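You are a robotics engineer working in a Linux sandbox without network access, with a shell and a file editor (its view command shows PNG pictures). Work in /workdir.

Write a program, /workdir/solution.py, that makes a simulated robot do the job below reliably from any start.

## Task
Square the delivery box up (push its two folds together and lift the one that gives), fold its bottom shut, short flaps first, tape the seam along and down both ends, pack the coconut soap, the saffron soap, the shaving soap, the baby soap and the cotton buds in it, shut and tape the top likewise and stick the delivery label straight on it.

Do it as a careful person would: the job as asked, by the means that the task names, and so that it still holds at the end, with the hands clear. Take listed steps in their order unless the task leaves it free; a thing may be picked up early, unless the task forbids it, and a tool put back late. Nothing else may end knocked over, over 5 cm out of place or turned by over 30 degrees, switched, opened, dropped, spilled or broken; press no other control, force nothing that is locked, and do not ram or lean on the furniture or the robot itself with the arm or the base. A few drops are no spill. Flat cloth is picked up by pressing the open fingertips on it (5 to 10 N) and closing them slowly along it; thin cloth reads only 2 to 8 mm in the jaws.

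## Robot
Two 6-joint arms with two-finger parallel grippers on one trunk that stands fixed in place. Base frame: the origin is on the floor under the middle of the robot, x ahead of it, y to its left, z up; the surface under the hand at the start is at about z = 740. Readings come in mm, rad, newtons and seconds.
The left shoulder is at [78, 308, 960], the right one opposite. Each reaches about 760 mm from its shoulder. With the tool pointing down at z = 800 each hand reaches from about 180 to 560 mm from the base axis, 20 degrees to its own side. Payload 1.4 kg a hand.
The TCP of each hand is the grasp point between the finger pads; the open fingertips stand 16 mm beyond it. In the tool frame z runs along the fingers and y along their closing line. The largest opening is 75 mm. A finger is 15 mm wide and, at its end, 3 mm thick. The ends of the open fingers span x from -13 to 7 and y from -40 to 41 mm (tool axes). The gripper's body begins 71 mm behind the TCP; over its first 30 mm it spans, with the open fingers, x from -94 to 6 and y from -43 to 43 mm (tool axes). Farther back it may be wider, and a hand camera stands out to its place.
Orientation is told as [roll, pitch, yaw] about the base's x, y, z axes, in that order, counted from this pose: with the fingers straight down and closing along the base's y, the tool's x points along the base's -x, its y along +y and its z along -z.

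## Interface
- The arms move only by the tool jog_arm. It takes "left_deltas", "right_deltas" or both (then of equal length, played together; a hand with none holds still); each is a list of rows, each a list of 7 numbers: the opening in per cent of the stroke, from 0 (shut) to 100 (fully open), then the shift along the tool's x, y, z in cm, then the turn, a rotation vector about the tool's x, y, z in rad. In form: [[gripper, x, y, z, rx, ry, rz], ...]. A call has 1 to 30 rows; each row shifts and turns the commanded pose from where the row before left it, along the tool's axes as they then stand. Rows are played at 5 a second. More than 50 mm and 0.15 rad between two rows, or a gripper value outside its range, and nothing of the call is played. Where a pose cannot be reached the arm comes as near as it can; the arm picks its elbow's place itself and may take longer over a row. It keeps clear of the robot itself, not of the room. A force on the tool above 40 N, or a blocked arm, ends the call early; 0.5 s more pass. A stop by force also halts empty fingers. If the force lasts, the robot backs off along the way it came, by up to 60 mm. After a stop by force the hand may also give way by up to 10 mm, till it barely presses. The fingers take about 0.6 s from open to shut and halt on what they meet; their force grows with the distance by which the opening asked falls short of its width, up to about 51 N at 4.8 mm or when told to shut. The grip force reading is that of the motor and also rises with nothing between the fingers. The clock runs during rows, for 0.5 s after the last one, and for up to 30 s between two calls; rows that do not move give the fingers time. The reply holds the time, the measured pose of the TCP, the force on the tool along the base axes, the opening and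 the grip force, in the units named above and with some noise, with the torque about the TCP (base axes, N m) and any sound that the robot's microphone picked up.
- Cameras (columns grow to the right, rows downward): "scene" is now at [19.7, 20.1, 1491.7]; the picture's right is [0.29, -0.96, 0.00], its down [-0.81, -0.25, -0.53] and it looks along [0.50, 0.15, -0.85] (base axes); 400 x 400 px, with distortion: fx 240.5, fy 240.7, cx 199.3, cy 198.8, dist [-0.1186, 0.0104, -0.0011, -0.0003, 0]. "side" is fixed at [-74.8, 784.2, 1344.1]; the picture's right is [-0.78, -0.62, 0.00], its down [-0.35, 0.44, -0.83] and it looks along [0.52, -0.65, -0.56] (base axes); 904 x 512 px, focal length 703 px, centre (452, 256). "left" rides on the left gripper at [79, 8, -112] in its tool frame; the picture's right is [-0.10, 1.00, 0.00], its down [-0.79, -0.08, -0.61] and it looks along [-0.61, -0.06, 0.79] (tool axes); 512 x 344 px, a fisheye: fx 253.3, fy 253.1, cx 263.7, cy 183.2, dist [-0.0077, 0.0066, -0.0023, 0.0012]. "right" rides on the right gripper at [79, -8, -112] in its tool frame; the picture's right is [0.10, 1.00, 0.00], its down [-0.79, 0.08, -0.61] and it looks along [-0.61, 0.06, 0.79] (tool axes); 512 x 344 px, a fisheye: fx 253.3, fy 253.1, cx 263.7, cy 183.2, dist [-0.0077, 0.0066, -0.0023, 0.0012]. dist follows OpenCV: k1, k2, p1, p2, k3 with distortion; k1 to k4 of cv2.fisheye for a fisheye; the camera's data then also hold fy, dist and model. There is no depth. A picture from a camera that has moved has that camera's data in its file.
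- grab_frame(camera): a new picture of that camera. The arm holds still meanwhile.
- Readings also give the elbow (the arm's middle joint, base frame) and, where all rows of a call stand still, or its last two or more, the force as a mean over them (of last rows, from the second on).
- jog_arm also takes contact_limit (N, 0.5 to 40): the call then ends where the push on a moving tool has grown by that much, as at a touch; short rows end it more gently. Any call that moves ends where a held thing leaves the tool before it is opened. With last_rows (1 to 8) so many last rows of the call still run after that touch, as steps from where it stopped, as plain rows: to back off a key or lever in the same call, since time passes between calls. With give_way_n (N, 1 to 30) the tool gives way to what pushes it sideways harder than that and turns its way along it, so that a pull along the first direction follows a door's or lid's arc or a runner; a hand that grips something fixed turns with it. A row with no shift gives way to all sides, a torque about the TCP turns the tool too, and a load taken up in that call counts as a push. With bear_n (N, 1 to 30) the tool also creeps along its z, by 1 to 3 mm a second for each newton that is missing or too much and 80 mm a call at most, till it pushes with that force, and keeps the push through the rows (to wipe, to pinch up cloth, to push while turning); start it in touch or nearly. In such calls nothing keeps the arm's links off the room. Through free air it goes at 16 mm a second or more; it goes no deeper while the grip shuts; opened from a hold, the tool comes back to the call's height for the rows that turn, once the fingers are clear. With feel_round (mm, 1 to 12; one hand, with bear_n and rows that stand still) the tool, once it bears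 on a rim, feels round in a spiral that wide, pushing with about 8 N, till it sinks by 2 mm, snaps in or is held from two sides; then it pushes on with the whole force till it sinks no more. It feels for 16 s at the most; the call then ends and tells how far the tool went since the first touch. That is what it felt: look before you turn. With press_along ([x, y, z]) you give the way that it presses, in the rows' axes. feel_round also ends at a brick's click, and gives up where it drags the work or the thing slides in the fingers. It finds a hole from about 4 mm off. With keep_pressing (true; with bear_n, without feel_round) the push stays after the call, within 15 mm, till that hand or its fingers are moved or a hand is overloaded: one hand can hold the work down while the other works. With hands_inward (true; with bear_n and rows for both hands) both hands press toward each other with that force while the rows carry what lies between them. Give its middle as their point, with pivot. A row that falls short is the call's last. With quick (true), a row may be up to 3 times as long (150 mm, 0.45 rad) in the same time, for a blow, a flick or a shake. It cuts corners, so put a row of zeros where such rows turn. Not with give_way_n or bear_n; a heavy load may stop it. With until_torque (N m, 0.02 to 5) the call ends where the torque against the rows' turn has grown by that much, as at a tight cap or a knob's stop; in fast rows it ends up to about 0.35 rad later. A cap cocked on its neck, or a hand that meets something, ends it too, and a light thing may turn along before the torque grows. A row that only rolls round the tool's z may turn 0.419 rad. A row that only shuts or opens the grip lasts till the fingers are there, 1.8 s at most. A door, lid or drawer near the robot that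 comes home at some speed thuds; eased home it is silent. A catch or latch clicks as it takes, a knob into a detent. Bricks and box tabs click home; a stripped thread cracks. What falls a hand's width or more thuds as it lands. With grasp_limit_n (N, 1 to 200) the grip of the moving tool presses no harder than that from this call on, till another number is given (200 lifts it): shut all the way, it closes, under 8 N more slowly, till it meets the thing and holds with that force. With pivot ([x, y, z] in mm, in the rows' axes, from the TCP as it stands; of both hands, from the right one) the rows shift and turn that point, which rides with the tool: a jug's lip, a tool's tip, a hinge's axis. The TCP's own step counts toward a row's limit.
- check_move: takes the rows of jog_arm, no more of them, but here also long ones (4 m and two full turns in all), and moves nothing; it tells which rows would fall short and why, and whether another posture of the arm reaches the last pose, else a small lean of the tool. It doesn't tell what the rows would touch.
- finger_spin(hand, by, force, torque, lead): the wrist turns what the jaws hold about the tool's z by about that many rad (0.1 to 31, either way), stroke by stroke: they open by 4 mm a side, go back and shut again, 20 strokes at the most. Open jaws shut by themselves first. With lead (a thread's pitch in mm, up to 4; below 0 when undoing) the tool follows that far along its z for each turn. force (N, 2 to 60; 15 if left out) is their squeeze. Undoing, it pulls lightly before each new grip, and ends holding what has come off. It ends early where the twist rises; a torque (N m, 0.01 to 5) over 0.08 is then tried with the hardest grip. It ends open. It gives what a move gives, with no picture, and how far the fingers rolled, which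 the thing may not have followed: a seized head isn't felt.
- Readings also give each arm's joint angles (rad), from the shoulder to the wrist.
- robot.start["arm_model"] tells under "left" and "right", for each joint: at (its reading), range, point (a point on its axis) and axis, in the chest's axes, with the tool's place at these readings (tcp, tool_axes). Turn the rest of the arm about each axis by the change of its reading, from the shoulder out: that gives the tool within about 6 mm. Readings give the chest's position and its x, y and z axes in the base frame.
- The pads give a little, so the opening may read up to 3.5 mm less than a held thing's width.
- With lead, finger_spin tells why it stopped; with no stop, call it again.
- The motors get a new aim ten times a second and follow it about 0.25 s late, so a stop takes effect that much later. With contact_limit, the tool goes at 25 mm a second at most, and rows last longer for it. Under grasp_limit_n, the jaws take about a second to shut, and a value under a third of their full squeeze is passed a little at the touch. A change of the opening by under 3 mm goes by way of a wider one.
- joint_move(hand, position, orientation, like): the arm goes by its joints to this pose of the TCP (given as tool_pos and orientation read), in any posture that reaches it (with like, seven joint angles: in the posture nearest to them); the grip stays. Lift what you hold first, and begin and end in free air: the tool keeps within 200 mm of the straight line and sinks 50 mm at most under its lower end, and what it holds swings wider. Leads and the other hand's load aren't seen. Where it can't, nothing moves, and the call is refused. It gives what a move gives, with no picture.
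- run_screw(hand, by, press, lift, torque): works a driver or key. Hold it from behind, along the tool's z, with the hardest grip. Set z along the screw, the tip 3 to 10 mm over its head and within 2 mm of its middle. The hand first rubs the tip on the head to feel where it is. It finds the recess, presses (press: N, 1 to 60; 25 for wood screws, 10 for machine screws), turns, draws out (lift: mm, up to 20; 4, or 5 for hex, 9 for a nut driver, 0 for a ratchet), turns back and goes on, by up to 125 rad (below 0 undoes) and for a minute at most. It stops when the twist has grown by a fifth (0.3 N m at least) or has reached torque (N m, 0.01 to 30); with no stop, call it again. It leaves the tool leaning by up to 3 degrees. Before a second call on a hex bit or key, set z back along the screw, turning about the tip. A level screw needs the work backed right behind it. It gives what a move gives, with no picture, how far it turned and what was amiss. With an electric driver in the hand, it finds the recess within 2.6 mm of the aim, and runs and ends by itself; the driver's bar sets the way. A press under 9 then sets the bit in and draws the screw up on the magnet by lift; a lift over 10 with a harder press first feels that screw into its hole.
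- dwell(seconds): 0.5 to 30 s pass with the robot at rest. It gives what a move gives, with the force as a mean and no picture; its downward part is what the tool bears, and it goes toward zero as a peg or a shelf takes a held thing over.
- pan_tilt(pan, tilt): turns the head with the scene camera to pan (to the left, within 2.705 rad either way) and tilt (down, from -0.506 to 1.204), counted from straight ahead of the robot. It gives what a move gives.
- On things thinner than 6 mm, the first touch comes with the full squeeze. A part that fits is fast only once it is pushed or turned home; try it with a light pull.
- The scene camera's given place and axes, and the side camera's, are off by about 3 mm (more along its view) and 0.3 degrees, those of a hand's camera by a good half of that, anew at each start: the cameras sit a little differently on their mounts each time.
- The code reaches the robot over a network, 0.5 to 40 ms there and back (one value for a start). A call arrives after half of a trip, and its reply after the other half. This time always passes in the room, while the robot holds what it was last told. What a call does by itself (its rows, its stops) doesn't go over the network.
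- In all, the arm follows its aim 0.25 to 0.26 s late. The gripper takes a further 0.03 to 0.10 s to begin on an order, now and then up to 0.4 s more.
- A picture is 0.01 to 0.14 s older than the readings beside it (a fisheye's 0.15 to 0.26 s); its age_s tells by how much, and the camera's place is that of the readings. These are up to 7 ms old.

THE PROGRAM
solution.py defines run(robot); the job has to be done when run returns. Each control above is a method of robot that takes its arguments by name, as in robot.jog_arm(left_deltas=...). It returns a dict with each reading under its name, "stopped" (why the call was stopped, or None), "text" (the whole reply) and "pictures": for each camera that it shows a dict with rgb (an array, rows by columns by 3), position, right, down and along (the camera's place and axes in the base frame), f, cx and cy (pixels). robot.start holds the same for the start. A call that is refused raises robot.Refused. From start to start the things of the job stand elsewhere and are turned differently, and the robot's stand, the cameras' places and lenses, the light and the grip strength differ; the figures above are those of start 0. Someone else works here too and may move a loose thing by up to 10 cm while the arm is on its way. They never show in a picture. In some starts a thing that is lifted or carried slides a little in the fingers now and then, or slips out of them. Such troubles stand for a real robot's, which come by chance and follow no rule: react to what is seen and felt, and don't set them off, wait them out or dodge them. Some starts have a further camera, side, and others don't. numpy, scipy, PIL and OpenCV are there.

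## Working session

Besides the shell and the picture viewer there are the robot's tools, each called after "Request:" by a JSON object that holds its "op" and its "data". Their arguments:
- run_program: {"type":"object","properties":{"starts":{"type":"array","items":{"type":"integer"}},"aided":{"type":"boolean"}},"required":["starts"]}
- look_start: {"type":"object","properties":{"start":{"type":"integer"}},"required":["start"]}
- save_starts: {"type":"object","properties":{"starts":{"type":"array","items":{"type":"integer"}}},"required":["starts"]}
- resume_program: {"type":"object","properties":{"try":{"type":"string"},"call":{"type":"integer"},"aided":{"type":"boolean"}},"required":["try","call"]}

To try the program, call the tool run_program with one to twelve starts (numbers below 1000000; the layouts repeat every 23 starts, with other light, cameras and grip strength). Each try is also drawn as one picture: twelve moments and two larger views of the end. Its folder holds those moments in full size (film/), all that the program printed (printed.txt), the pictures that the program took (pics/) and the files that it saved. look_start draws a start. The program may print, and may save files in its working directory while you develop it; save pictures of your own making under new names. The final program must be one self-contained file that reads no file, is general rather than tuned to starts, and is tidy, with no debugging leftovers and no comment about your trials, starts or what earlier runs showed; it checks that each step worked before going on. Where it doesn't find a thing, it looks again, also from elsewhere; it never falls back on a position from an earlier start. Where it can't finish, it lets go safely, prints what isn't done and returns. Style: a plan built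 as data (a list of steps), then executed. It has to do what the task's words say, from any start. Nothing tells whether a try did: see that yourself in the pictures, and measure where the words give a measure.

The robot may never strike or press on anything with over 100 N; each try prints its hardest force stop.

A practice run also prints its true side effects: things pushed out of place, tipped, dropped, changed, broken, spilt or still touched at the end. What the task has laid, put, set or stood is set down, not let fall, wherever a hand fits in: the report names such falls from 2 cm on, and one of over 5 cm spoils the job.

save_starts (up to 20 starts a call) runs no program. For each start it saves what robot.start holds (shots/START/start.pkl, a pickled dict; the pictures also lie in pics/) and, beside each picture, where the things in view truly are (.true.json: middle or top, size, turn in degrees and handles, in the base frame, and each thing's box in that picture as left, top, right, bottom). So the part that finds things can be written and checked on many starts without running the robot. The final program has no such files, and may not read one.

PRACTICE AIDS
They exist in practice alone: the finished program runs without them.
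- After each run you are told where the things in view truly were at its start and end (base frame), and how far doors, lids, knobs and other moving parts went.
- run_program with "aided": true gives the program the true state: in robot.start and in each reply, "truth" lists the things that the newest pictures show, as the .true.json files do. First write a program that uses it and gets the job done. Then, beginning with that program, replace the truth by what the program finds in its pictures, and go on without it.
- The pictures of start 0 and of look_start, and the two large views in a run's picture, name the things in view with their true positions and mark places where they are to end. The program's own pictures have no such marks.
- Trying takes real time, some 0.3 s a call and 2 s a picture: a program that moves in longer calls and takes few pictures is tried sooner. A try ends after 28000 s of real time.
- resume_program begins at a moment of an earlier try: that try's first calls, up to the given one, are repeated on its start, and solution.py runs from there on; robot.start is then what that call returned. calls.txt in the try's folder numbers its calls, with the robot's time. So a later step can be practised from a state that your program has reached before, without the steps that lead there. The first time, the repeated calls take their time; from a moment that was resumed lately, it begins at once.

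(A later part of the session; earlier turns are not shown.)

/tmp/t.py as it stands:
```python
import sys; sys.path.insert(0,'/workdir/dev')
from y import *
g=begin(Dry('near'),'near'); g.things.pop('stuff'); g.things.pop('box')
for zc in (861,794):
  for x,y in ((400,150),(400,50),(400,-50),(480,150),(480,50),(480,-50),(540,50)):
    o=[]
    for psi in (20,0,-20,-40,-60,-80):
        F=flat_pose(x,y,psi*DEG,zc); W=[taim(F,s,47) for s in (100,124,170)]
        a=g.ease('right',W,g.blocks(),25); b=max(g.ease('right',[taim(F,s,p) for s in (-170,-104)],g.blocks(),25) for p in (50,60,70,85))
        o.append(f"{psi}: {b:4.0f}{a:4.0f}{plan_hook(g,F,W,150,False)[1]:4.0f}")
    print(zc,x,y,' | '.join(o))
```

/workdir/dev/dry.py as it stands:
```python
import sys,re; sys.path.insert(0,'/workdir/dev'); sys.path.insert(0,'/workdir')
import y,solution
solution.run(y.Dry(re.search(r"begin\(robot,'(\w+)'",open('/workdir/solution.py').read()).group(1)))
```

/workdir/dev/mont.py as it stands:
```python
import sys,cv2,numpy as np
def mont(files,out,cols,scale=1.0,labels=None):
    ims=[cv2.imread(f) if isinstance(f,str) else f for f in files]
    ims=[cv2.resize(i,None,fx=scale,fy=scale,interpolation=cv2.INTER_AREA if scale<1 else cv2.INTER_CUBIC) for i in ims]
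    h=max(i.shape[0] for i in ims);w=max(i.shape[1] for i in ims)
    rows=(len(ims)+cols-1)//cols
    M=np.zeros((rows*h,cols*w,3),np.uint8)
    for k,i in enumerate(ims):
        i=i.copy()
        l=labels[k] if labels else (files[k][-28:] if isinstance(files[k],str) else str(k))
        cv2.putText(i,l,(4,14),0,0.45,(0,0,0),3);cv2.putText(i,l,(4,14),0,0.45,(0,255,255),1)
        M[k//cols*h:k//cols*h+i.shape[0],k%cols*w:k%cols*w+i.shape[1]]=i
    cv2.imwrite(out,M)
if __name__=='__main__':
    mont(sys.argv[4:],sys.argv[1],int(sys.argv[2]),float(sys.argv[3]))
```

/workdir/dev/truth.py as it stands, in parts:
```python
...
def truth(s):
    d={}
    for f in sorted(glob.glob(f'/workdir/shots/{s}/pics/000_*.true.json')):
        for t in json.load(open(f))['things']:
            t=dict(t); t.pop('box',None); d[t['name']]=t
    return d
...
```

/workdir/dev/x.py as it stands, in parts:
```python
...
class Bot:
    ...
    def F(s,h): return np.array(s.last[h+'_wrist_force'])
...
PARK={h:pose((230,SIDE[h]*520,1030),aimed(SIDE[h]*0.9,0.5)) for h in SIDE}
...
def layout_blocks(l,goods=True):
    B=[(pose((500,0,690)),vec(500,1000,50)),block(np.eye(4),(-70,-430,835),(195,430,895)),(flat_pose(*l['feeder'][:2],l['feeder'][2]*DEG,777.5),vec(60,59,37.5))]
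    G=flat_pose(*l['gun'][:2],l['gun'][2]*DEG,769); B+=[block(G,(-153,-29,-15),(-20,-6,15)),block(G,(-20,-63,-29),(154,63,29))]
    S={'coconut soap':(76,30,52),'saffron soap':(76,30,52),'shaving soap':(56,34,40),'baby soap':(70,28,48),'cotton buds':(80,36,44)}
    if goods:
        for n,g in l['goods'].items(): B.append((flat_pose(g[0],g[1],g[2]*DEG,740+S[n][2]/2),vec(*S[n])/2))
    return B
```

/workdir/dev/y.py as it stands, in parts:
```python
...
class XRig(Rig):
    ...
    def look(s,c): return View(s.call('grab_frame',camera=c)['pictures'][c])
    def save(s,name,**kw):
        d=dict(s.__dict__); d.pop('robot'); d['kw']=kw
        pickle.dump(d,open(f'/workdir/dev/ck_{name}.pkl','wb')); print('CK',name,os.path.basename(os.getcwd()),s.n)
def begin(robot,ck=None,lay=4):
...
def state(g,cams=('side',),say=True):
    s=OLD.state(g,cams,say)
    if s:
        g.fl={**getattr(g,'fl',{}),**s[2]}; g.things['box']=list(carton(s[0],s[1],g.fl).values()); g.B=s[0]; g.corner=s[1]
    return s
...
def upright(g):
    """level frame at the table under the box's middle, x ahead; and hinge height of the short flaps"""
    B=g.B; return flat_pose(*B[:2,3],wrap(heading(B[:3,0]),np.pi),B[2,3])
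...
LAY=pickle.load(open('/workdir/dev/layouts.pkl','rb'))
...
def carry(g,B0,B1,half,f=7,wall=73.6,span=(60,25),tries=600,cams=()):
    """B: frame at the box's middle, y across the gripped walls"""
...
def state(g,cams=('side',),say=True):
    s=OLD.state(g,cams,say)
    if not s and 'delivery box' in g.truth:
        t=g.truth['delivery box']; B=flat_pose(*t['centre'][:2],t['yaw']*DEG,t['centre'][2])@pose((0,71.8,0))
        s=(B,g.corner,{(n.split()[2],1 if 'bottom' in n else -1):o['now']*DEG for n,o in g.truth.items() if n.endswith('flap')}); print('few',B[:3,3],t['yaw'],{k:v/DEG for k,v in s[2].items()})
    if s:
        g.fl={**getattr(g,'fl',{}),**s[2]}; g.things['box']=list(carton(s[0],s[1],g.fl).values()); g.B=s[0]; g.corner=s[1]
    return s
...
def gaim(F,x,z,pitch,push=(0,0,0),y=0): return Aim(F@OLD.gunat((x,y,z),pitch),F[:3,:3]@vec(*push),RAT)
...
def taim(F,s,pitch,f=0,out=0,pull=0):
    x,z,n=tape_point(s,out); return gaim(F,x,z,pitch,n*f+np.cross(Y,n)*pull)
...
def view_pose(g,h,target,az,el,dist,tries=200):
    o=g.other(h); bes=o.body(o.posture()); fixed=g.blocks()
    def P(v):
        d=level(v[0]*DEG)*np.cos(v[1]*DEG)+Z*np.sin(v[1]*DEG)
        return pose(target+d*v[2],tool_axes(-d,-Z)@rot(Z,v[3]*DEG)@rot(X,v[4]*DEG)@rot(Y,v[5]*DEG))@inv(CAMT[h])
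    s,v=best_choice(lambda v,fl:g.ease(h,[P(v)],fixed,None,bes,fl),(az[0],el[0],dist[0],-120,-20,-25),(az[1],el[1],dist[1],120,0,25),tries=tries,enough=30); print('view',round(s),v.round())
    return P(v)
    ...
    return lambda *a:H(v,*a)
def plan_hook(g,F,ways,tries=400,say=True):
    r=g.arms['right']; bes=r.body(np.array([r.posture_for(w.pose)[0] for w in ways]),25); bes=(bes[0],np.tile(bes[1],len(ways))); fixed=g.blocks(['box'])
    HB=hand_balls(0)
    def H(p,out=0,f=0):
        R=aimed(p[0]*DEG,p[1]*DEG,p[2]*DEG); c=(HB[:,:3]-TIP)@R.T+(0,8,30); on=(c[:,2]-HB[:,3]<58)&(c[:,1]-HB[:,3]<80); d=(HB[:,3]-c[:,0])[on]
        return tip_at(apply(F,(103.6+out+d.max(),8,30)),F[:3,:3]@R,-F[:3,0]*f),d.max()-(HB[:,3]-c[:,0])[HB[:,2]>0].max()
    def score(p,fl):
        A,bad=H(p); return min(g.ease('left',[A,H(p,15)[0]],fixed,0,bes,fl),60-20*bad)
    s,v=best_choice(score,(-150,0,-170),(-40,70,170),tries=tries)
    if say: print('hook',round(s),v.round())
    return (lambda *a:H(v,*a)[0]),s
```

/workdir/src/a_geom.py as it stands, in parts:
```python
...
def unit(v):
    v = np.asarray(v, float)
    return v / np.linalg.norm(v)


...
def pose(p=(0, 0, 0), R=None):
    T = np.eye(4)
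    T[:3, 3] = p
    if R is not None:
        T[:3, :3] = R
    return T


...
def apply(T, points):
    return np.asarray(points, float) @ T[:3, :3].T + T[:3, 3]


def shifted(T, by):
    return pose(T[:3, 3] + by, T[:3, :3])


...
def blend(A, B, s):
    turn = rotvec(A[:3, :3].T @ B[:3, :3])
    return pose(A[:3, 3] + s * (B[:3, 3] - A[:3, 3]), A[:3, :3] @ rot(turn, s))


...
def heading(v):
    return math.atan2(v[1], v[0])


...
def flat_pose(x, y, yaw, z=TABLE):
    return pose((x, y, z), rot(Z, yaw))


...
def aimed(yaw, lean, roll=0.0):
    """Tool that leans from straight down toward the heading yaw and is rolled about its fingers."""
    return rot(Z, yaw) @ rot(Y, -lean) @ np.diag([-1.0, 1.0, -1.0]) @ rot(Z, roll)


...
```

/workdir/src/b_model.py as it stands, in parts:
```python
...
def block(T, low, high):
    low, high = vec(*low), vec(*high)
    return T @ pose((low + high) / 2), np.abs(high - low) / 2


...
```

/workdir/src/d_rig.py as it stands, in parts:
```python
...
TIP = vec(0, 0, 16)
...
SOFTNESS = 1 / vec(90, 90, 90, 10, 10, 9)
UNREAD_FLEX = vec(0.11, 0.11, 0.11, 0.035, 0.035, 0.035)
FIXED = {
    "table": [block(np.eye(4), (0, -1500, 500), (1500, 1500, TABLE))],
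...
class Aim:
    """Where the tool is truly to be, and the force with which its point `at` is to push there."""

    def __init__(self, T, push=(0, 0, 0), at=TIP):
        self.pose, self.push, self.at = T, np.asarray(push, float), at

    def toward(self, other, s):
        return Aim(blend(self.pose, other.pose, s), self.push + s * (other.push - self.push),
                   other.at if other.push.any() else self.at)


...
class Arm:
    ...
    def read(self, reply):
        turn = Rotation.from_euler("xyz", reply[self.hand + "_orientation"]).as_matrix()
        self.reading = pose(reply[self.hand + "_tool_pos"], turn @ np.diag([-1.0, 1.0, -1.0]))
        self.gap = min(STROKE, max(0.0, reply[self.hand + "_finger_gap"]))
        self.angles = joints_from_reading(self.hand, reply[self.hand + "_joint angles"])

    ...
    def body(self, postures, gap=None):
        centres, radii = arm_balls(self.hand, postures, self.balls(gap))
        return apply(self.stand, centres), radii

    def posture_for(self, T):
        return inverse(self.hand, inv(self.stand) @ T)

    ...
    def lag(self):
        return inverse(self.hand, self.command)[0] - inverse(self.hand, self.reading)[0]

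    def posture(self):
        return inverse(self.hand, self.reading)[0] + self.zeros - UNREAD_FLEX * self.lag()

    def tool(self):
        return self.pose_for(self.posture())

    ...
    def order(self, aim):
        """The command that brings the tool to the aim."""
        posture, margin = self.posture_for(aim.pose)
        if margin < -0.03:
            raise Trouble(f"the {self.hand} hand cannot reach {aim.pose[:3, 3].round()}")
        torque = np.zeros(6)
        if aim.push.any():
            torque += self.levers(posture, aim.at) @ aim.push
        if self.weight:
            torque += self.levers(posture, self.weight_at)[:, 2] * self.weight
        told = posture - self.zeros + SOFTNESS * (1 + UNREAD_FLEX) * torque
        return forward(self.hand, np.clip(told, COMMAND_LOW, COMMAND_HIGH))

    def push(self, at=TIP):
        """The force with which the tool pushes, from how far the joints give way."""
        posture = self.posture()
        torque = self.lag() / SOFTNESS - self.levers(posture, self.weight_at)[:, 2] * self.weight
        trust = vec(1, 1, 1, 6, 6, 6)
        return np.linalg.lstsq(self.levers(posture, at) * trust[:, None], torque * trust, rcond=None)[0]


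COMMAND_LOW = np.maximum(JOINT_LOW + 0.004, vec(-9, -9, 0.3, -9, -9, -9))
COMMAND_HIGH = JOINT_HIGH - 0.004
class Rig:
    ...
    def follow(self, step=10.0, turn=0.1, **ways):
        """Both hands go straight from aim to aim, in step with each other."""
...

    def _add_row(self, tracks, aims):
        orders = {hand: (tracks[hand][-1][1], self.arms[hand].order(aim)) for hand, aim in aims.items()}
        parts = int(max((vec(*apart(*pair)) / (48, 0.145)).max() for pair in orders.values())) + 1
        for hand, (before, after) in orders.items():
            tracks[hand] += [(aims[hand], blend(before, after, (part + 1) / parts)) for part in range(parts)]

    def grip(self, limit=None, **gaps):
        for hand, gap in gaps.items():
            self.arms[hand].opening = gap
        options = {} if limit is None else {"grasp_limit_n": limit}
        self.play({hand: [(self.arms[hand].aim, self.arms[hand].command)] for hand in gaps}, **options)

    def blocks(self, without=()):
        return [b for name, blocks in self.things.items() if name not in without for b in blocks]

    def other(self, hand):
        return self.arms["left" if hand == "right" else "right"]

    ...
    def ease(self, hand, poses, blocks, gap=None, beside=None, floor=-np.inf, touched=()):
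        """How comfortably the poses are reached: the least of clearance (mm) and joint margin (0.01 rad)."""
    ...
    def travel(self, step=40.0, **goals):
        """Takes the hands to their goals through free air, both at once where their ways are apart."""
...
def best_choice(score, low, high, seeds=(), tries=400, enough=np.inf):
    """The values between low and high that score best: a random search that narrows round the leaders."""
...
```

View /workdir/view/a.jpg

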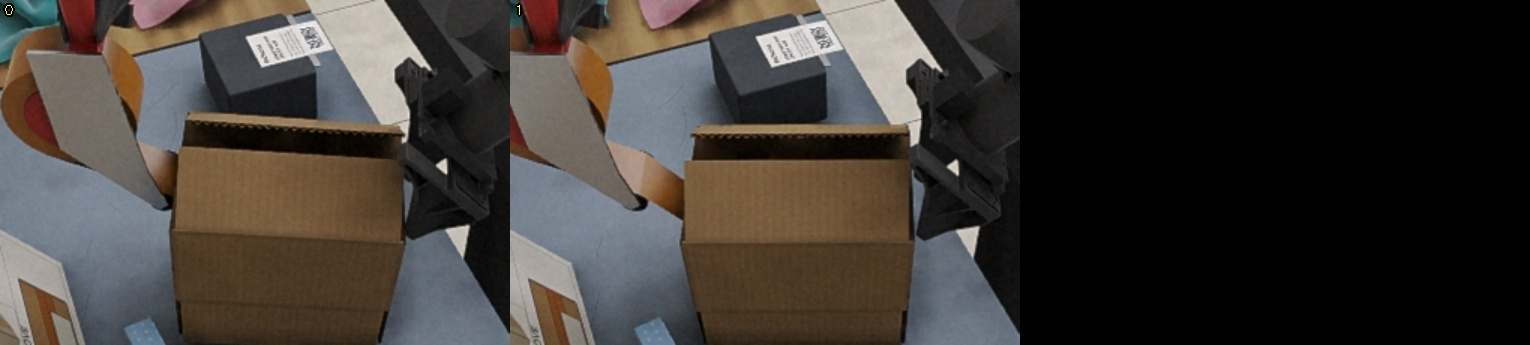

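```bash
cd /workdir
python3 - <<'EOF'
import re
s=open('src/d_rig.py').read()
s=s.replace('''    def __init__(self, T, push=(0, 0, 0), at=TIP):
        self.pose, self.push, self.at = T, np.asarray(push, float), at

    def toward(self, other, s):
        return Aim(blend(self.pose, other.pose, s), self.push + s * (other.push - self.push),
                   other.at if other.push.any() else self.at)
''','''    trim = np.zeros(6)

    def __init__(self, T, push=(0, 0, 0), at=TIP, trim=trim):
        self.pose, self.push, self.at, self.trim = T, np.asarray(push, float), at, trim

    def toward(self, other, s):
        return Aim(blend(self.pose, other.pose, s), self.push + s * (other.push - self.push),
                   other.at if other.push.any() else self.at, self.trim + s * (other.trim - self.trim))
''')
s=s.replace("        torque = np.zeros(6)\n        if aim.push.any():","        torque = aim.trim.copy()\n        if aim.push.any():")
a=s.index("    def push(self, at=TIP):"); b=s.index("COMMAND_LOW =")
s=s[:a]+'''    def torques(self):
        """What the joints bear beyond the load, from how far they give way."""
        return self.lag() / SOFTNESS - self.levers(self.posture(), self.weight_at)[:, 2] * self.weight

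    def push(self, at=TIP, along=None):
        """The likeliest force with which the tool pushes, mainly along a direction where one is known."""
        spread = 900 * np.eye(3) if along is None else 900 * np.outer(along, along) + 0.5 * np.eye(3)
        levers = self.levers(self.posture(), at)
        return spread @ levers.T @ np.linalg.solve(levers @ spread @ levers.T + np.diag(FRICTION ** 2), self.torques())

    def trimmed(self, aim):
        """The aim, with the torques added that now hold the tool off its course."""
        trim, pressing = self.torques(), aim if aim.push.any() else self.aim
        if pressing.push.any():
            along = unit(pressing.push)
            trim = trim - self.levers(self.posture(), pressing.at) @ along * (self.push(pressing.at, along) @ along)
        return Aim(aim.pose, aim.push, aim.at, trim / max(1, np.abs(trim / MOST_TRIM).max()))


'''+s[b:]
s=s.replace("FIXED = {","FRICTION = vec(0.6, 0.6, 0.6, 0.06, 0.06, 0.06)\nMOST_TRIM = vec(9, 9, 9, 3, 3, 2)\nFIXED = {")
s=s.replace('''    def _add_row(self''','''    def feel(self, step=6.0, **aims):
        """One short move that makes up for whatever held the hands back before it."""
        aims = {hand: aim if isinstance(aim, Aim) else Aim(aim) for hand, aim in aims.items()}
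        self.follow(step, **{hand: self.arms[hand].trimmed(aim) for hand, aim in aims.items()})

    def _add_row(self''')
open('src/d_rig.py','w').write(s)
EOF
cat >> dev/y.py <<'EOF'
FLANK=vec(7,0,-8)
def plan_edge(g,F,ways,tries=300,say=True):
    r=g.arms['right']; bes=r.body(np.array([r.posture_for(w.pose)[0] for w in ways]),25); bes=(bes[0],np.tile(bes[1],len(ways))); fixed=g.blocks(['box']); box=[(F,vec(103,73,52))]
    def H(p,out=0,f=0):
        R=F[:3,:3]@rot(Y,-p[0]*DEG); n=R@-X
        return Aim(pose(apply(F,(101,4,50))-n*out,R@rot(X,-p[1]*DEG)@aimed(0,0,p[2]*DEG))@pose(-FLANK),n*f/np.cos(p[0]*DEG),FLANK)
    s,v=best_choice(lambda p,fl:g.ease('left',[H(p),H(p,20)],fixed,0,bes,fl,box),(15,-10,-30),(45,55,30),tries=tries)
    if say: print('edge',round(s),v.round())
    return (lambda *a:H(v,*a)),s
def roll(g,F,aims,hold=None):
    a=g.arms['right']; l=g.arms['left']
    for A in aims:
        w=dict(right=A)
        if hold is not None: w['left']=hold(abs(A.push@F[:3,0]))
        g.feel(**w)
        print('  ',apply(inv(F)@A.pose,A.at).round(),apply(inv(F)@a.tool(),A.at).round(),(a.push(A.at,unit(A.push) if A.push.any() else None)@F[:3,:3]).round(1),*([] if hold is None else ['L',apply(inv(F)@l.tool(),w['left'].at).round(),(l.push(w['left'].at)@F[:3,:3]).round()]))
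EOF
cat > solution.py <<'EOF'
import sys; sys.path.insert(0,'/workdir/dev')
from y import *
def run(robot):
    g=begin(robot,'near2'); cams=('side','scene'); F0=upright(g); F=F0@pose((0,8,0)); H=g.kw['H']
    g.follow(left=[H.pose,shifted(H.pose,Z*25)])
    P,_=plan_edge(g,F0,[taim(F,s,47) for s in (100,124,180)]); g.travel(left=P(20)); g.follow(left=P(0))
    roll(g,F,[gaim(F,-110,75,47),gaim(F,-126,60,47),taim(F,145,47,0,8),taim(F,145,47,0,5)])
    roll(g,F,[taim(F,s,47,f) for s,f in ((145,2),(145,5),(140,5),(135,5))]+[taim(F,s,47,5) for s in range(140,186,5)]+[taim(F,180,47,0,o) for o in (0,10,30)],lambda f:P(0,f)); state(g,cams)
    g.follow(right=gaim(F,-150,100,47),left=P(25)); g.travel(left=PARK['left']); g.travel(right=gaim(F,-50,150,60,y=-200)); state(g,cams)
    g.save('taped'); g.arms['left'].opening=0
    g.travel(left=view_pose(g,'left',apply(F,(-104,0,0)),(130,200),(15,50),(170,260),600)); g.look('left')
EOF
python3 dev/dry.py | grep -v '^   \['; sed -i 's/plan_hook/plan_edge/' /tmp/t.py; sed -i 's/(20,0,-20,-40,-60,-80)/(10,0,-10,-20,-30,-40)/' /tmp/t.py; python3 /tmp/t.py
```

```text
edge 24 [36. 55. 21.]
view 30 [144.  48. 203. -95.  -7.  21.]
861 400 150 10:   45  51  56 | 0:   66  52  49 | -10:   75  43  25 | -20:   75  32 -13 | -30:   76  22 -41 | -40:   77  18 -54
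861 400 50 10:   26  23  50 | 0:   47  28  47 | -10:   65  39  42 | -20:   77  38  30 | -30:   79  25   5 | -40:   80  29 -31
861 400 -50 10:    2   9  43 | 0:   21   8  38 | -10:   42  12  30 | -20:   61  22  30 | -30:   71  37  23 | -40:   79  33  -3
861 480 150 10:   36  58  37 | 0:   56  60  34 | -10:   68  64  20 | -20:   70  70 -20 | -30:   71  62 -44 | -40:   72  56 -52
861 480 50 10:   19  37  35 | 0:   38  44  30 | -10:   59  51  30 | -20:   74  59  18 | -30:   76  63 -23 | -40:   77  70 -51
861 480 -50 10:   -2   0  30 | 0:   17  24  30 | -10:   37  25   9 | -20:   58  34 -11 | -30:   74  47 -23 | -40:   79  60 -41
861 540 50 10:   14  27  30 | 0:   34  57   8 | -10:   54  59 -10 | -20:   70  61 -22 | -30:   72  66 -50 | -40:   73  74 -52
794 400 150 10:   45  13  62 | 0:   54  10  54 | -10:   53   3  25 | -20:   53  -9 -20 | -30:   53 -15 -38 | -40:   53 -15 -48
794 400 50 10:   26   9  54 | 0:   43  10  50 | -10:   52   3  48 | -20:   52  -9  37 | -30:   52 -15   4 | -40:   51 -15 -25
794 400 -50 10:    3 -12  47 | 0:   22 -14  42 | -10:   38  -7  37 | -20:   50  -9  31 | -30:   51 -15  30 | -40:   50 -15   3
794 480 150 10:   36  27  42 | 0:   54  30  39 | -10:   54  36  19 | -20:   54  34 -17 | -30:   54  38 -29 | -40:   54  47 -34
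794 480 50 10:   19  15  35 | 0:   38  17  34 | -10:   53  21  30 | -20:   53  27  22 | -30:   53  36 -17 | -40:   53  47 -39
794 480 -50 10:   -1  -5  30 | 0:   17  10  30 | -10:   37  12  22 | -20:   53  15   4 | -30:   52  20  -8 | -40:   52  28 -38
794 540 50 10:   14  23  30 | 0:   34  24  22 | -10:   54  27   5 | -20:   54  32 -10 | -30:   54  41 -46 | -40:   54  52 -48
```

Request:
{"op": "resume_program", "data": {"try": "042_start4", "call": 201, "aided": true}}

```text
start 4: the program ran to its end; ended at 381 s after 33 calls; force stops 0; side effects: order gun is still touched; picture: runs/047_start4/film.png
truly, at the start (base frame, mm): delivery box middle [410.0, 200.0, 742.0], turned -90.0 degrees; coconut soap middle [316.0, 441.0, 766.0], turned 145.0 degrees; delivery box inside top [365.0, 200.0, 813.0], turned -90.0 degrees; saffron soap middle [543.0, 493.0, 766.0], turned 148.0 degrees; shaving soap middle [514.0, 339.0, 760.0], turned 90.0 degrees; baby soap middle [582.0, 207.0, 764.0], turned 98.0 degrees; cotton buds middle [578.0, 395.0, 762.0], turned -89.0 degrees; delivery label middle [313.0, -135.0, 815.0], turned -90.0 degrees; delivery box back bottom flap middle [324.0, 60.0, 751.0], turned to 0.0 degrees (shut 90.0, open 0.0); label feeder middle [351.0, -135.0, 777.0], turned -90.0 degrees; delivery box back wall middle [410.0, 60.0, 751.0], turned to 178.0 degrees (shut 90.0, open 0.0); delivery box front bottom flap middle [324.0, 200.0, 742.0], turned to 0.0 degrees (shut 90.0, open 0.0); delivery box left bottom flap middle [328.0, 230.0, 748.0], turned to 0.0 degrees (shut 90.0, open 0.0); delivery box back top flap middle [496.0, 60.0, 751.0], turned to 0.0 degrees (shut 90.0, open 0.0); delivery box left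 wall middle [410.0, 230.0, 748.0], turned to 2.0 degrees (shut 90.0, open 0.0); display hook middle [352.0, 542.0, 751.0], turned -87.0 degrees
truly, at the end (base frame, mm): delivery box middle [391.0, 58.0, 861.0], turned -12.0 degrees; coconut soap middle [316.0, 441.0, 766.0], turned 145.0 degrees; delivery box inside top [406.0, 128.0, 906.0], turned -12.0 degrees; saffron soap middle [543.0, 493.0, 766.0], turned 148.0 degrees; shaving soap middle [514.0, 339.0, 760.0], turned 90.0 degrees; baby soap middle [582.0, 207.0, 764.0], turned 98.0 degrees; cotton buds middle [578.0, 395.0, 762.0], turned -89.0 degrees; delivery label middle [313.0, -135.0, 815.0], turned -90.0 degrees; red tape gun middle [296.0, -45.0, 1157.0], turned -19.0 degrees; delivery box left wall middle [308.0, 150.0, 861.0], turned to 88.7 degrees (shut 90.0, open 0.0); delivery box left bottom flap middle [343.0, 141.0, 908.0], turned to 89.8 degrees (shut 90.0, open 0.0); delivery box left top flap middle [308.0, 150.0, 779.0], turned to 0.0 degrees (shut 90.0, open 0.0); delivery box back bottom flap middle [417.0, 163.0, 912.0], turned to 90.1 degrees (shut 90.0, open 0.0); delivery box back wall middle [424.0, 198.0, 861.0], turned to 91.3 degrees (shut 90.0, open 0.0); delivery box front bottom flap middle [398.0, 93.0, 912.0], turned to 90.1 degrees (shut 90.0, open 0.0); delivery box back top flap middle [424.0, 198.0, 775.0], turned to 0.2 degrees (shut 90.0, open 0.0)
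truly, parts that move: delivery box back bottom flap turns from 90 (shut) to 0 (open) degrees: 0 at the start, 0 to 90.3 on the way, 90.1 at the end; delivery box back wall turns from 90 (shut) to 0 (open) degrees: 178 at the start, 91.3 to 178 on the way, 91.3 at the end; delivery box front bottom flap turns from 90 (shut) to 0 (open) degrees: 0 at the start, 0 to 90.2 on the way, 90.1 at the end; delivery box left bottom flap turns from 90 (shut) to 0 (open) degrees: 0 at the start, 0 to 90 on the way, 89.8 at the end; delivery box back top flap turns from 90 (shut) to 0 (open) degrees: 0 at the start, 0 to 0.2 on the way, 0.2 at the end; delivery box left wall turns from 90 (shut) to 0 (open) degrees: 2 at the start, 2 to 88.7 on the way, 88.7 at the end; delivery box right bottom flap turns from 90 (shut) to 0 (open) degrees: 90 at the start, 89.8 to 90 on the way, 89.8 at the end; delivery box right wall turns from 90 (shut) to 0 (open) degrees: 88.7 at the start, 88.7 to 88.7 on the way, 88.7 at the end
edge 24 [36. 55. 21.]
   [-110.    0.   75.] [-111.   -0.   74.] [-0.   0.3  0.4]
   [-126.   -0.   60.] [-126.    3.   65.] [ 0.3  0.8 -0.3]
   [-124.   -0.   31.] [-125.   -1.   28.] [ 0.6  1.2 -0.8]
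   [-121.    0.   31.] [-124.   -1.   27.] [ 1.1  2.1 -1.8]
   [-116.   -0.   31.] [-116.   -1.   28.] [ 1.6  0.3 -0.1] L [101.  -3.  49.] [-2. -0. -1.]
! 210 jog_arm ['heard: rip']
   [-116.   -0.   31.] [-115.    0.   29.] [4.6 0.2 0.1] L [100.  -3.  49.] [-5. -0. -3.]
   [-116.   -0.   36.] [-114.   -1.   36.] [ 5.  -0.1  0.1] L [100.  -3.  49.] [-5. -1. -3.]
   [-116.   -0.   41.] [-114.   -1.   38.] [ 4.8 -0.3  0.2] L [102.  -3.  49.] [-5. -1. -3.]
   [-116.   -0.   36.] [-114.   -1.   39.] [5.  0.  0.5] L [101.  -3.  49.] [-5. -2. -3.]
   [-116.   -0.   31.] [-113.    3.   42.] [5.  0.3 0.3] L [102.  -4.  49.] [-5. -2. -3.]
   [-116.   -0.   26.] [-113.    5.   37.] [ 4.7  0.4 -0.3] L [101.  -4.  49.] [-6. -1. -3.]
! 216 jog_arm ['heard: rip']
   [-116.   -0.   21.] [-114.   -1.   22.] [ 4.8  0.2 -0.7] L [101.  -4.  49.] [-6. -1. -2.]
   [-116.   -0.   16.] [-114.   -1.   15.] [ 4.7  0.1 -0.6] L [101.  -4.  49.] [-5. -1. -2.]
   [-116.   -0.   11.] [-114.   -1.   14.] [ 4.8  0.4 -0.3] L [101.  -4.  49.] [-6. -2. -2.]
! 219 jog_arm ['heard: rip']
   [-116.   -0.    6.] [-114.    1.    7.] [ 5.   0.3 -0.4] L [101.  -4.  49.] [-7. -1. -2.]
   [-116.   -0.    1.] [-114.    0.    0.] [ 5.  -0.  -0.5] L [100.  -4.  49.] [-6. -1. -2.]
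   [-116.   -0.   -4.] [-114.   -1.   -3.] [ 5.  -0.1 -0.6] L [100.  -4.  49.] [-6. -1. -1.]
   [-116.   -0.   -9.] [-115.   -1.  -11.] [ 4.9 -0.  -0.5] L [100.  -4.  50.] [-6. -1. -2.]
   [-116.   -0.   -4.] [-120.   -7.  -20.] [ 0.5  0.9 -0.7] L [96. -9. 54.] [-1. -0.  1.]
   [-126.   -0.   -4.] [-124.   -2.   -5.] [-0.3 -0.1  0.4] L [99. -6. 53.] [-0.  0. -0.]
   [-146.   -0.   -4.] [-145.   -1.   -2.] [-0.2  0.4  0.2] L [103.  -4.  55.] [ 0. -1. -1.]
227 box [408. 128. 861.] x [ 0.98 -0.21  0.  ] z [-0.  0.  1.] c 88.7 bb=90 fb=90 lb=90 rb=90 rt=1
! 228 jog_arm ['heard: snap']
232 box [408. 128. 861.] x [ 0.97 -0.23  0.  ] z [-0. -0.  1.] c 90.0 bb=90 fb=90 lb=90
CK taped 047_start4 232
view 41 [159.  41. 234. 104. -18.  11.]
```

```bash
cd /workdir; python3 - <<'EOF'
import sys; sys.path.insert(0,'dev')
from x import *
L=[cv2.imread(f) for f in sorted(glob.glob('runs/047*/pics/*left.png'))]
S=[cv2.resize(cv2.imread(f)[40:270,330:670],None,fx=1.5,fy=1.5) for f in sorted(glob.glob('runs/047*/pics/*side.png'))][1:]
S+=[cv2.resize(cv2.imread(f)[150:265,120:290],None,fx=3,fy=3,interpolation=cv2.INTER_CUBIC) for f in sorted(glob.glob('runs/047*/pics/*scene.png'))][1:]
mont(L+S,'view/a.jpg',3)
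EOF
```

```text
(no output)
```

View /workdir/view/a.jpg

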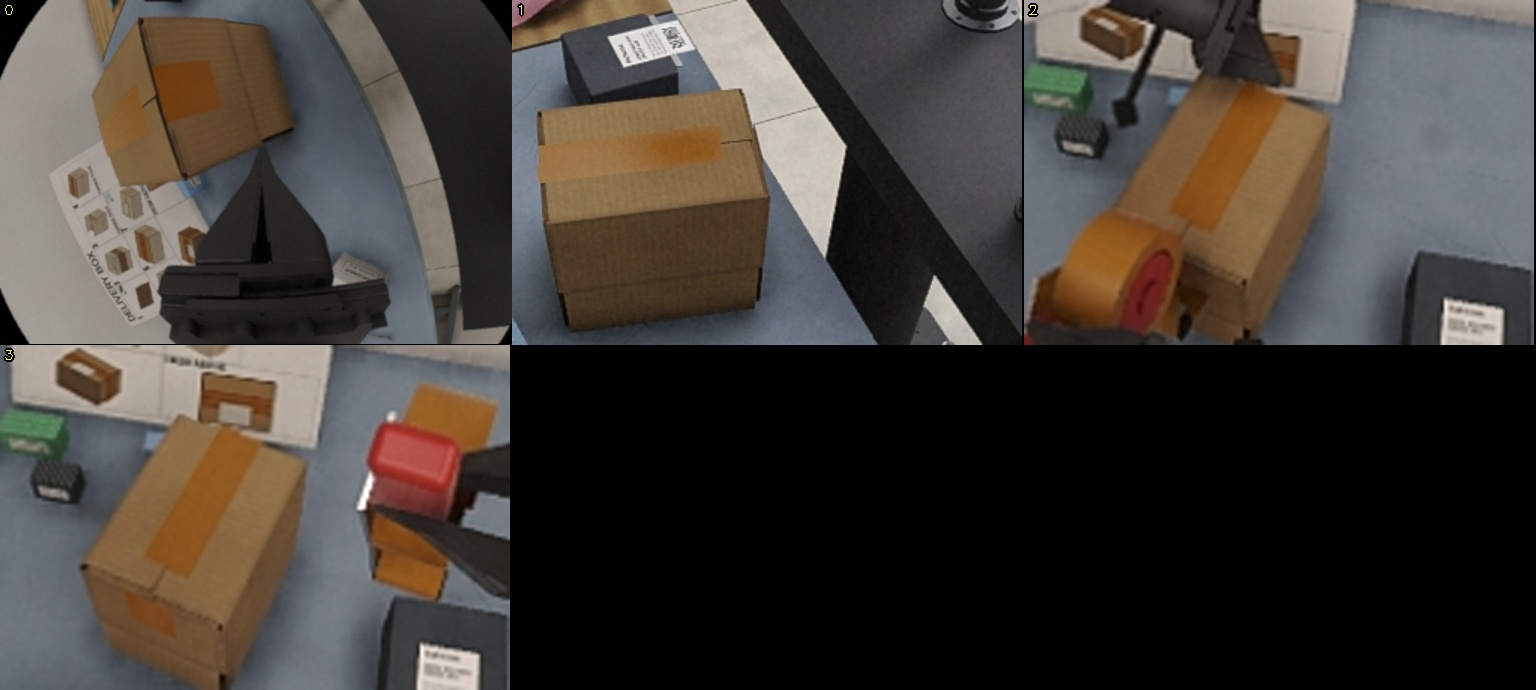

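```bash
cd /workdir
cat > solution.py <<'EOF'
import sys; sys.path.insert(0,'/workdir/dev')
from y import *
def run(robot):
    g=begin(robot,'taped'); cams=('side','scene'); F=upright(g); a=g.arms['right']; T=g.gunT
    g.travel(right=shifted(T,vec(-10,-10,50))); g.follow(6,right=shifted(T,Z*8)); g.feel(right=shifted(T,Z*2)); a.carry(); g.follow(right=T); g.grip(right=45); g.follow(right=T@pose((0,0,-50)))
    g.things['stuff']=layout_blocks(LAY[4])[2:]+[block(np.eye(4),(690,0,740),(900,500,1010))]
    g.travel(right=PARK['right']); state(g,cams); print(g.truth.get('red tape gun'),LAY[4]['gun']); g.save('back')
    B0=flat_pose(*F[:2,3],heading(F[:3,0]),826); B1=flat_pose(410,100,0,826)@pose(R=rot(Y,90*DEG))
    carry(g,B0,B1,(103.6,73.6,86.5),f=6); state(g,cams); g.things['box']=[(flat_pose(410,100,0,843.6),vec(86.5,73.6,103.6))]
    B0=flat_pose(410,100,0,843.6); carry(g,B0,B0@pose(R=rot(Y,90*DEG)),(86.5,73.6,103.6),f=6); state(g,cams)
    g.things['box']=[(flat_pose(410,100,0,826),vec(103.6,73.6,86.5))]; g.travel(**PARK); state(g,cams); g.save('flipped')
    for az,el in (((170,190),(70,89)),((200,250),(10,30)),((250,290),(0,20))):
        g.travel(right=view_pose(g,'right',vec(295,-135,815),az,el,(150,220),600)); g.look('right')
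EOF
python3 dev/dry.py | grep -v '^   \['
```

```text
None (np.int64(608), np.int64(-82), -76)
carry 22 [12. 25. 72. 43. -1. 57. 52. -0.]
carry 25 [-26.   7.  71.  60.  -1.  59.  47.  -1.]
view 34 [ 189.   72.  211. -106.  -12.   -4.]
view 30 [249.  30. 220. -94. -15. -12.]
view 30 [ 263.   10.  219. -116.  -18.  -12.]
```

Request:
{"op": "resume_program", "data": {"try": "047_start4", "call": 232, "aided": true}}

```text
start 4: the program ran to its end; ended at 440 s after 30 calls; force stops 0; side effects: none; picture: runs/048_start4/film.png
truly, at the start (base frame, mm): delivery box middle [410.0, 200.0, 742.0], turned -90.0 degrees; coconut soap middle [316.0, 441.0, 766.0], turned 145.0 degrees; delivery box inside top [365.0, 200.0, 813.0], turned -90.0 degrees; saffron soap middle [543.0, 493.0, 766.0], turned 148.0 degrees; shaving soap middle [514.0, 339.0, 760.0], turned 90.0 degrees; baby soap middle [582.0, 207.0, 764.0], turned 98.0 degrees; cotton buds middle [578.0, 395.0, 762.0], turned -89.0 degrees; delivery label middle [313.0, -135.0, 815.0], turned -90.0 degrees; delivery box back bottom flap middle [324.0, 60.0, 751.0], turned to 0.0 degrees (shut 90.0, open 0.0); label feeder middle [351.0, -135.0, 777.0], turned -90.0 degrees; delivery box back wall middle [410.0, 60.0, 751.0], turned to 178.0 degrees (shut 90.0, open 0.0); delivery box front bottom flap middle [324.0, 200.0, 742.0], turned to 0.0 degrees (shut 90.0, open 0.0); delivery box left bottom flap middle [328.0, 230.0, 748.0], turned to 0.0 degrees (shut 90.0, open 0.0); delivery box back top flap middle [496.0, 60.0, 751.0], turned to 0.0 degrees (shut 90.0, open 0.0); delivery box left wall middle [410.0, 230.0, 748.0], turned to 2.0 degrees (shut 90.0, open 0.0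); display hook middle [352.0, 542.0, 751.0], turned -87.0 degrees
truly, at the end (base frame, mm): delivery box middle [409.0, 31.0, 792.0], turned 179.0 degrees; coconut soap middle [316.0, 441.0, 766.0], turned 145.0 degrees; delivery box inside top [410.0, 103.0, 748.0], turned 179.0 degrees; saffron soap middle [543.0, 493.0, 766.0], turned 148.0 degrees; shaving soap middle [514.0, 339.0, 760.0], turned 90.0 degrees; baby soap middle [582.0, 207.0, 764.0], turned 98.0 degrees; cotton buds middle [578.0, 395.0, 762.0], turned -89.0 degrees; delivery label middle [313.0, -135.0, 815.0], turned -90.0 degrees; label feeder middle [351.0, -135.0, 777.0], turned -90.0 degrees; pink face cloth middle [381.0, -421.0, 760.0], its own corners [[315.0, -353.0, 748.0], [306.0, -480.0, 744.0], [458.0, -497.0, 745.0], [459.0, -319.0, 743.0]], 33% lying open; delivery box front top flap middle [409.0, 32.0, 879.0], turned to 1.4 degrees (shut 90.0, open 0.0); red tape gun middle [602.0, -81.0, 769.0], turned -76.0 degrees; display hook middle [352.0, 542.0, 751.0], turned -87.0 degrees; delivery box front bottom flap middle [409.0, 67.0, 742.0], turned to 90.1 degrees (shut 90.0, open 0.0); teal face cloth middle [575.0, -421.0, 759.0], its own corners [[505.0, -352.0, 747.0], [496.0, -480.0, 744.0], [659.0, -490.0, 743.0], [653.0, -320.0, 743.0]], 34% lying open; display hook middle [352.0, 603.0, 751.0], turned -92.0 degrees
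truly, parts that move: delivery box back bottom flap turns from 90 (shut) to 0 (open) degrees: 0 at the start, 0 to 90.3 on the way, 90 at the end; delivery box back wall turns from 90 (shut) to 0 (open) degrees: 178 at the start, 91.3 to 178 on the way, 91.3 at the end; delivery box front bottom flap turns from 90 (shut) to 0 (open) degrees: 0 at the start, 0 to 90.2 on the way, 90.1 at the end; delivery box left bottom flap turns from 90 (shut) to 0 (open) degrees: 0 at the start, 0 to 90 on the way, 89.8 at the end; delivery box back top flap turns from 90 (shut) to 0 (open) degrees: 0 at the start, 0 to 1.5 on the way, 1.5 at the end; delivery box left wall turns from 90 (shut) to 0 (open) degrees: 2 at the start, 2 to 88.7 on the way, 88.7 at the end; delivery box right bottom flap turns from 90 (shut) to 0 (open) degrees: 90 at the start, 89.8 to 90 on the way, 89.8 at the end; delivery box right wall turns from 90 (shut) to 0 (open) degrees: 88.7 at the start, 88.7 to 88.7 on the way, 88.7 at the end
few [405.93 128.23 861.  ] -12.0 {}
None (np.int64(608), np.int64(-82), -76)
CK back 048_start4 241
carry 22 [12. 25. 72. 43. -1. 57. 52. -0.]
247 box [439. 102. 843.] x [-0.    0.03 -1.  ] z [ 1.   -0.01 -0.  ] c 88.7 bb=90 fb=90 lb=90 bt=0 ft=1 lt=0
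carry 25 [-26.   7.  71.  60.  -1.  59.  47.  -1.]
253 box [408. 103. 792.] x [-1.    0.01  0.  ] z [-0.  0. -1.] c 88.7 bb=90 fb=90 bt=2 ft=1 lt=0 rt=1
few [407.75 -40.79 792.  ] 179.0 {}
CK flipped 048_start4 256
view 34 [ 189.   72.  211. -106.  -12.   -4.]
view 30 [249.  30. 220. -94. -15. -12.]
view 30 [ 263.   10.  219. -116.  -18.  -12.]
```

```bash
cd /workdir; python3 - <<'EOF'
import sys; sys.path.insert(0,'dev')
from x import *
L=[cv2.imread(f) for f in sorted(glob.glob('runs/048*/pics/*right.png'))]
S=[cv2.imread(f)[20:364,220:732] for f in sorted(glob.glob('runs/048*/pics/*side.png'))]
mont(L+S[:2]+S[3:],'view/a.jpg',3)
EOF
```

```text
(no output)
```

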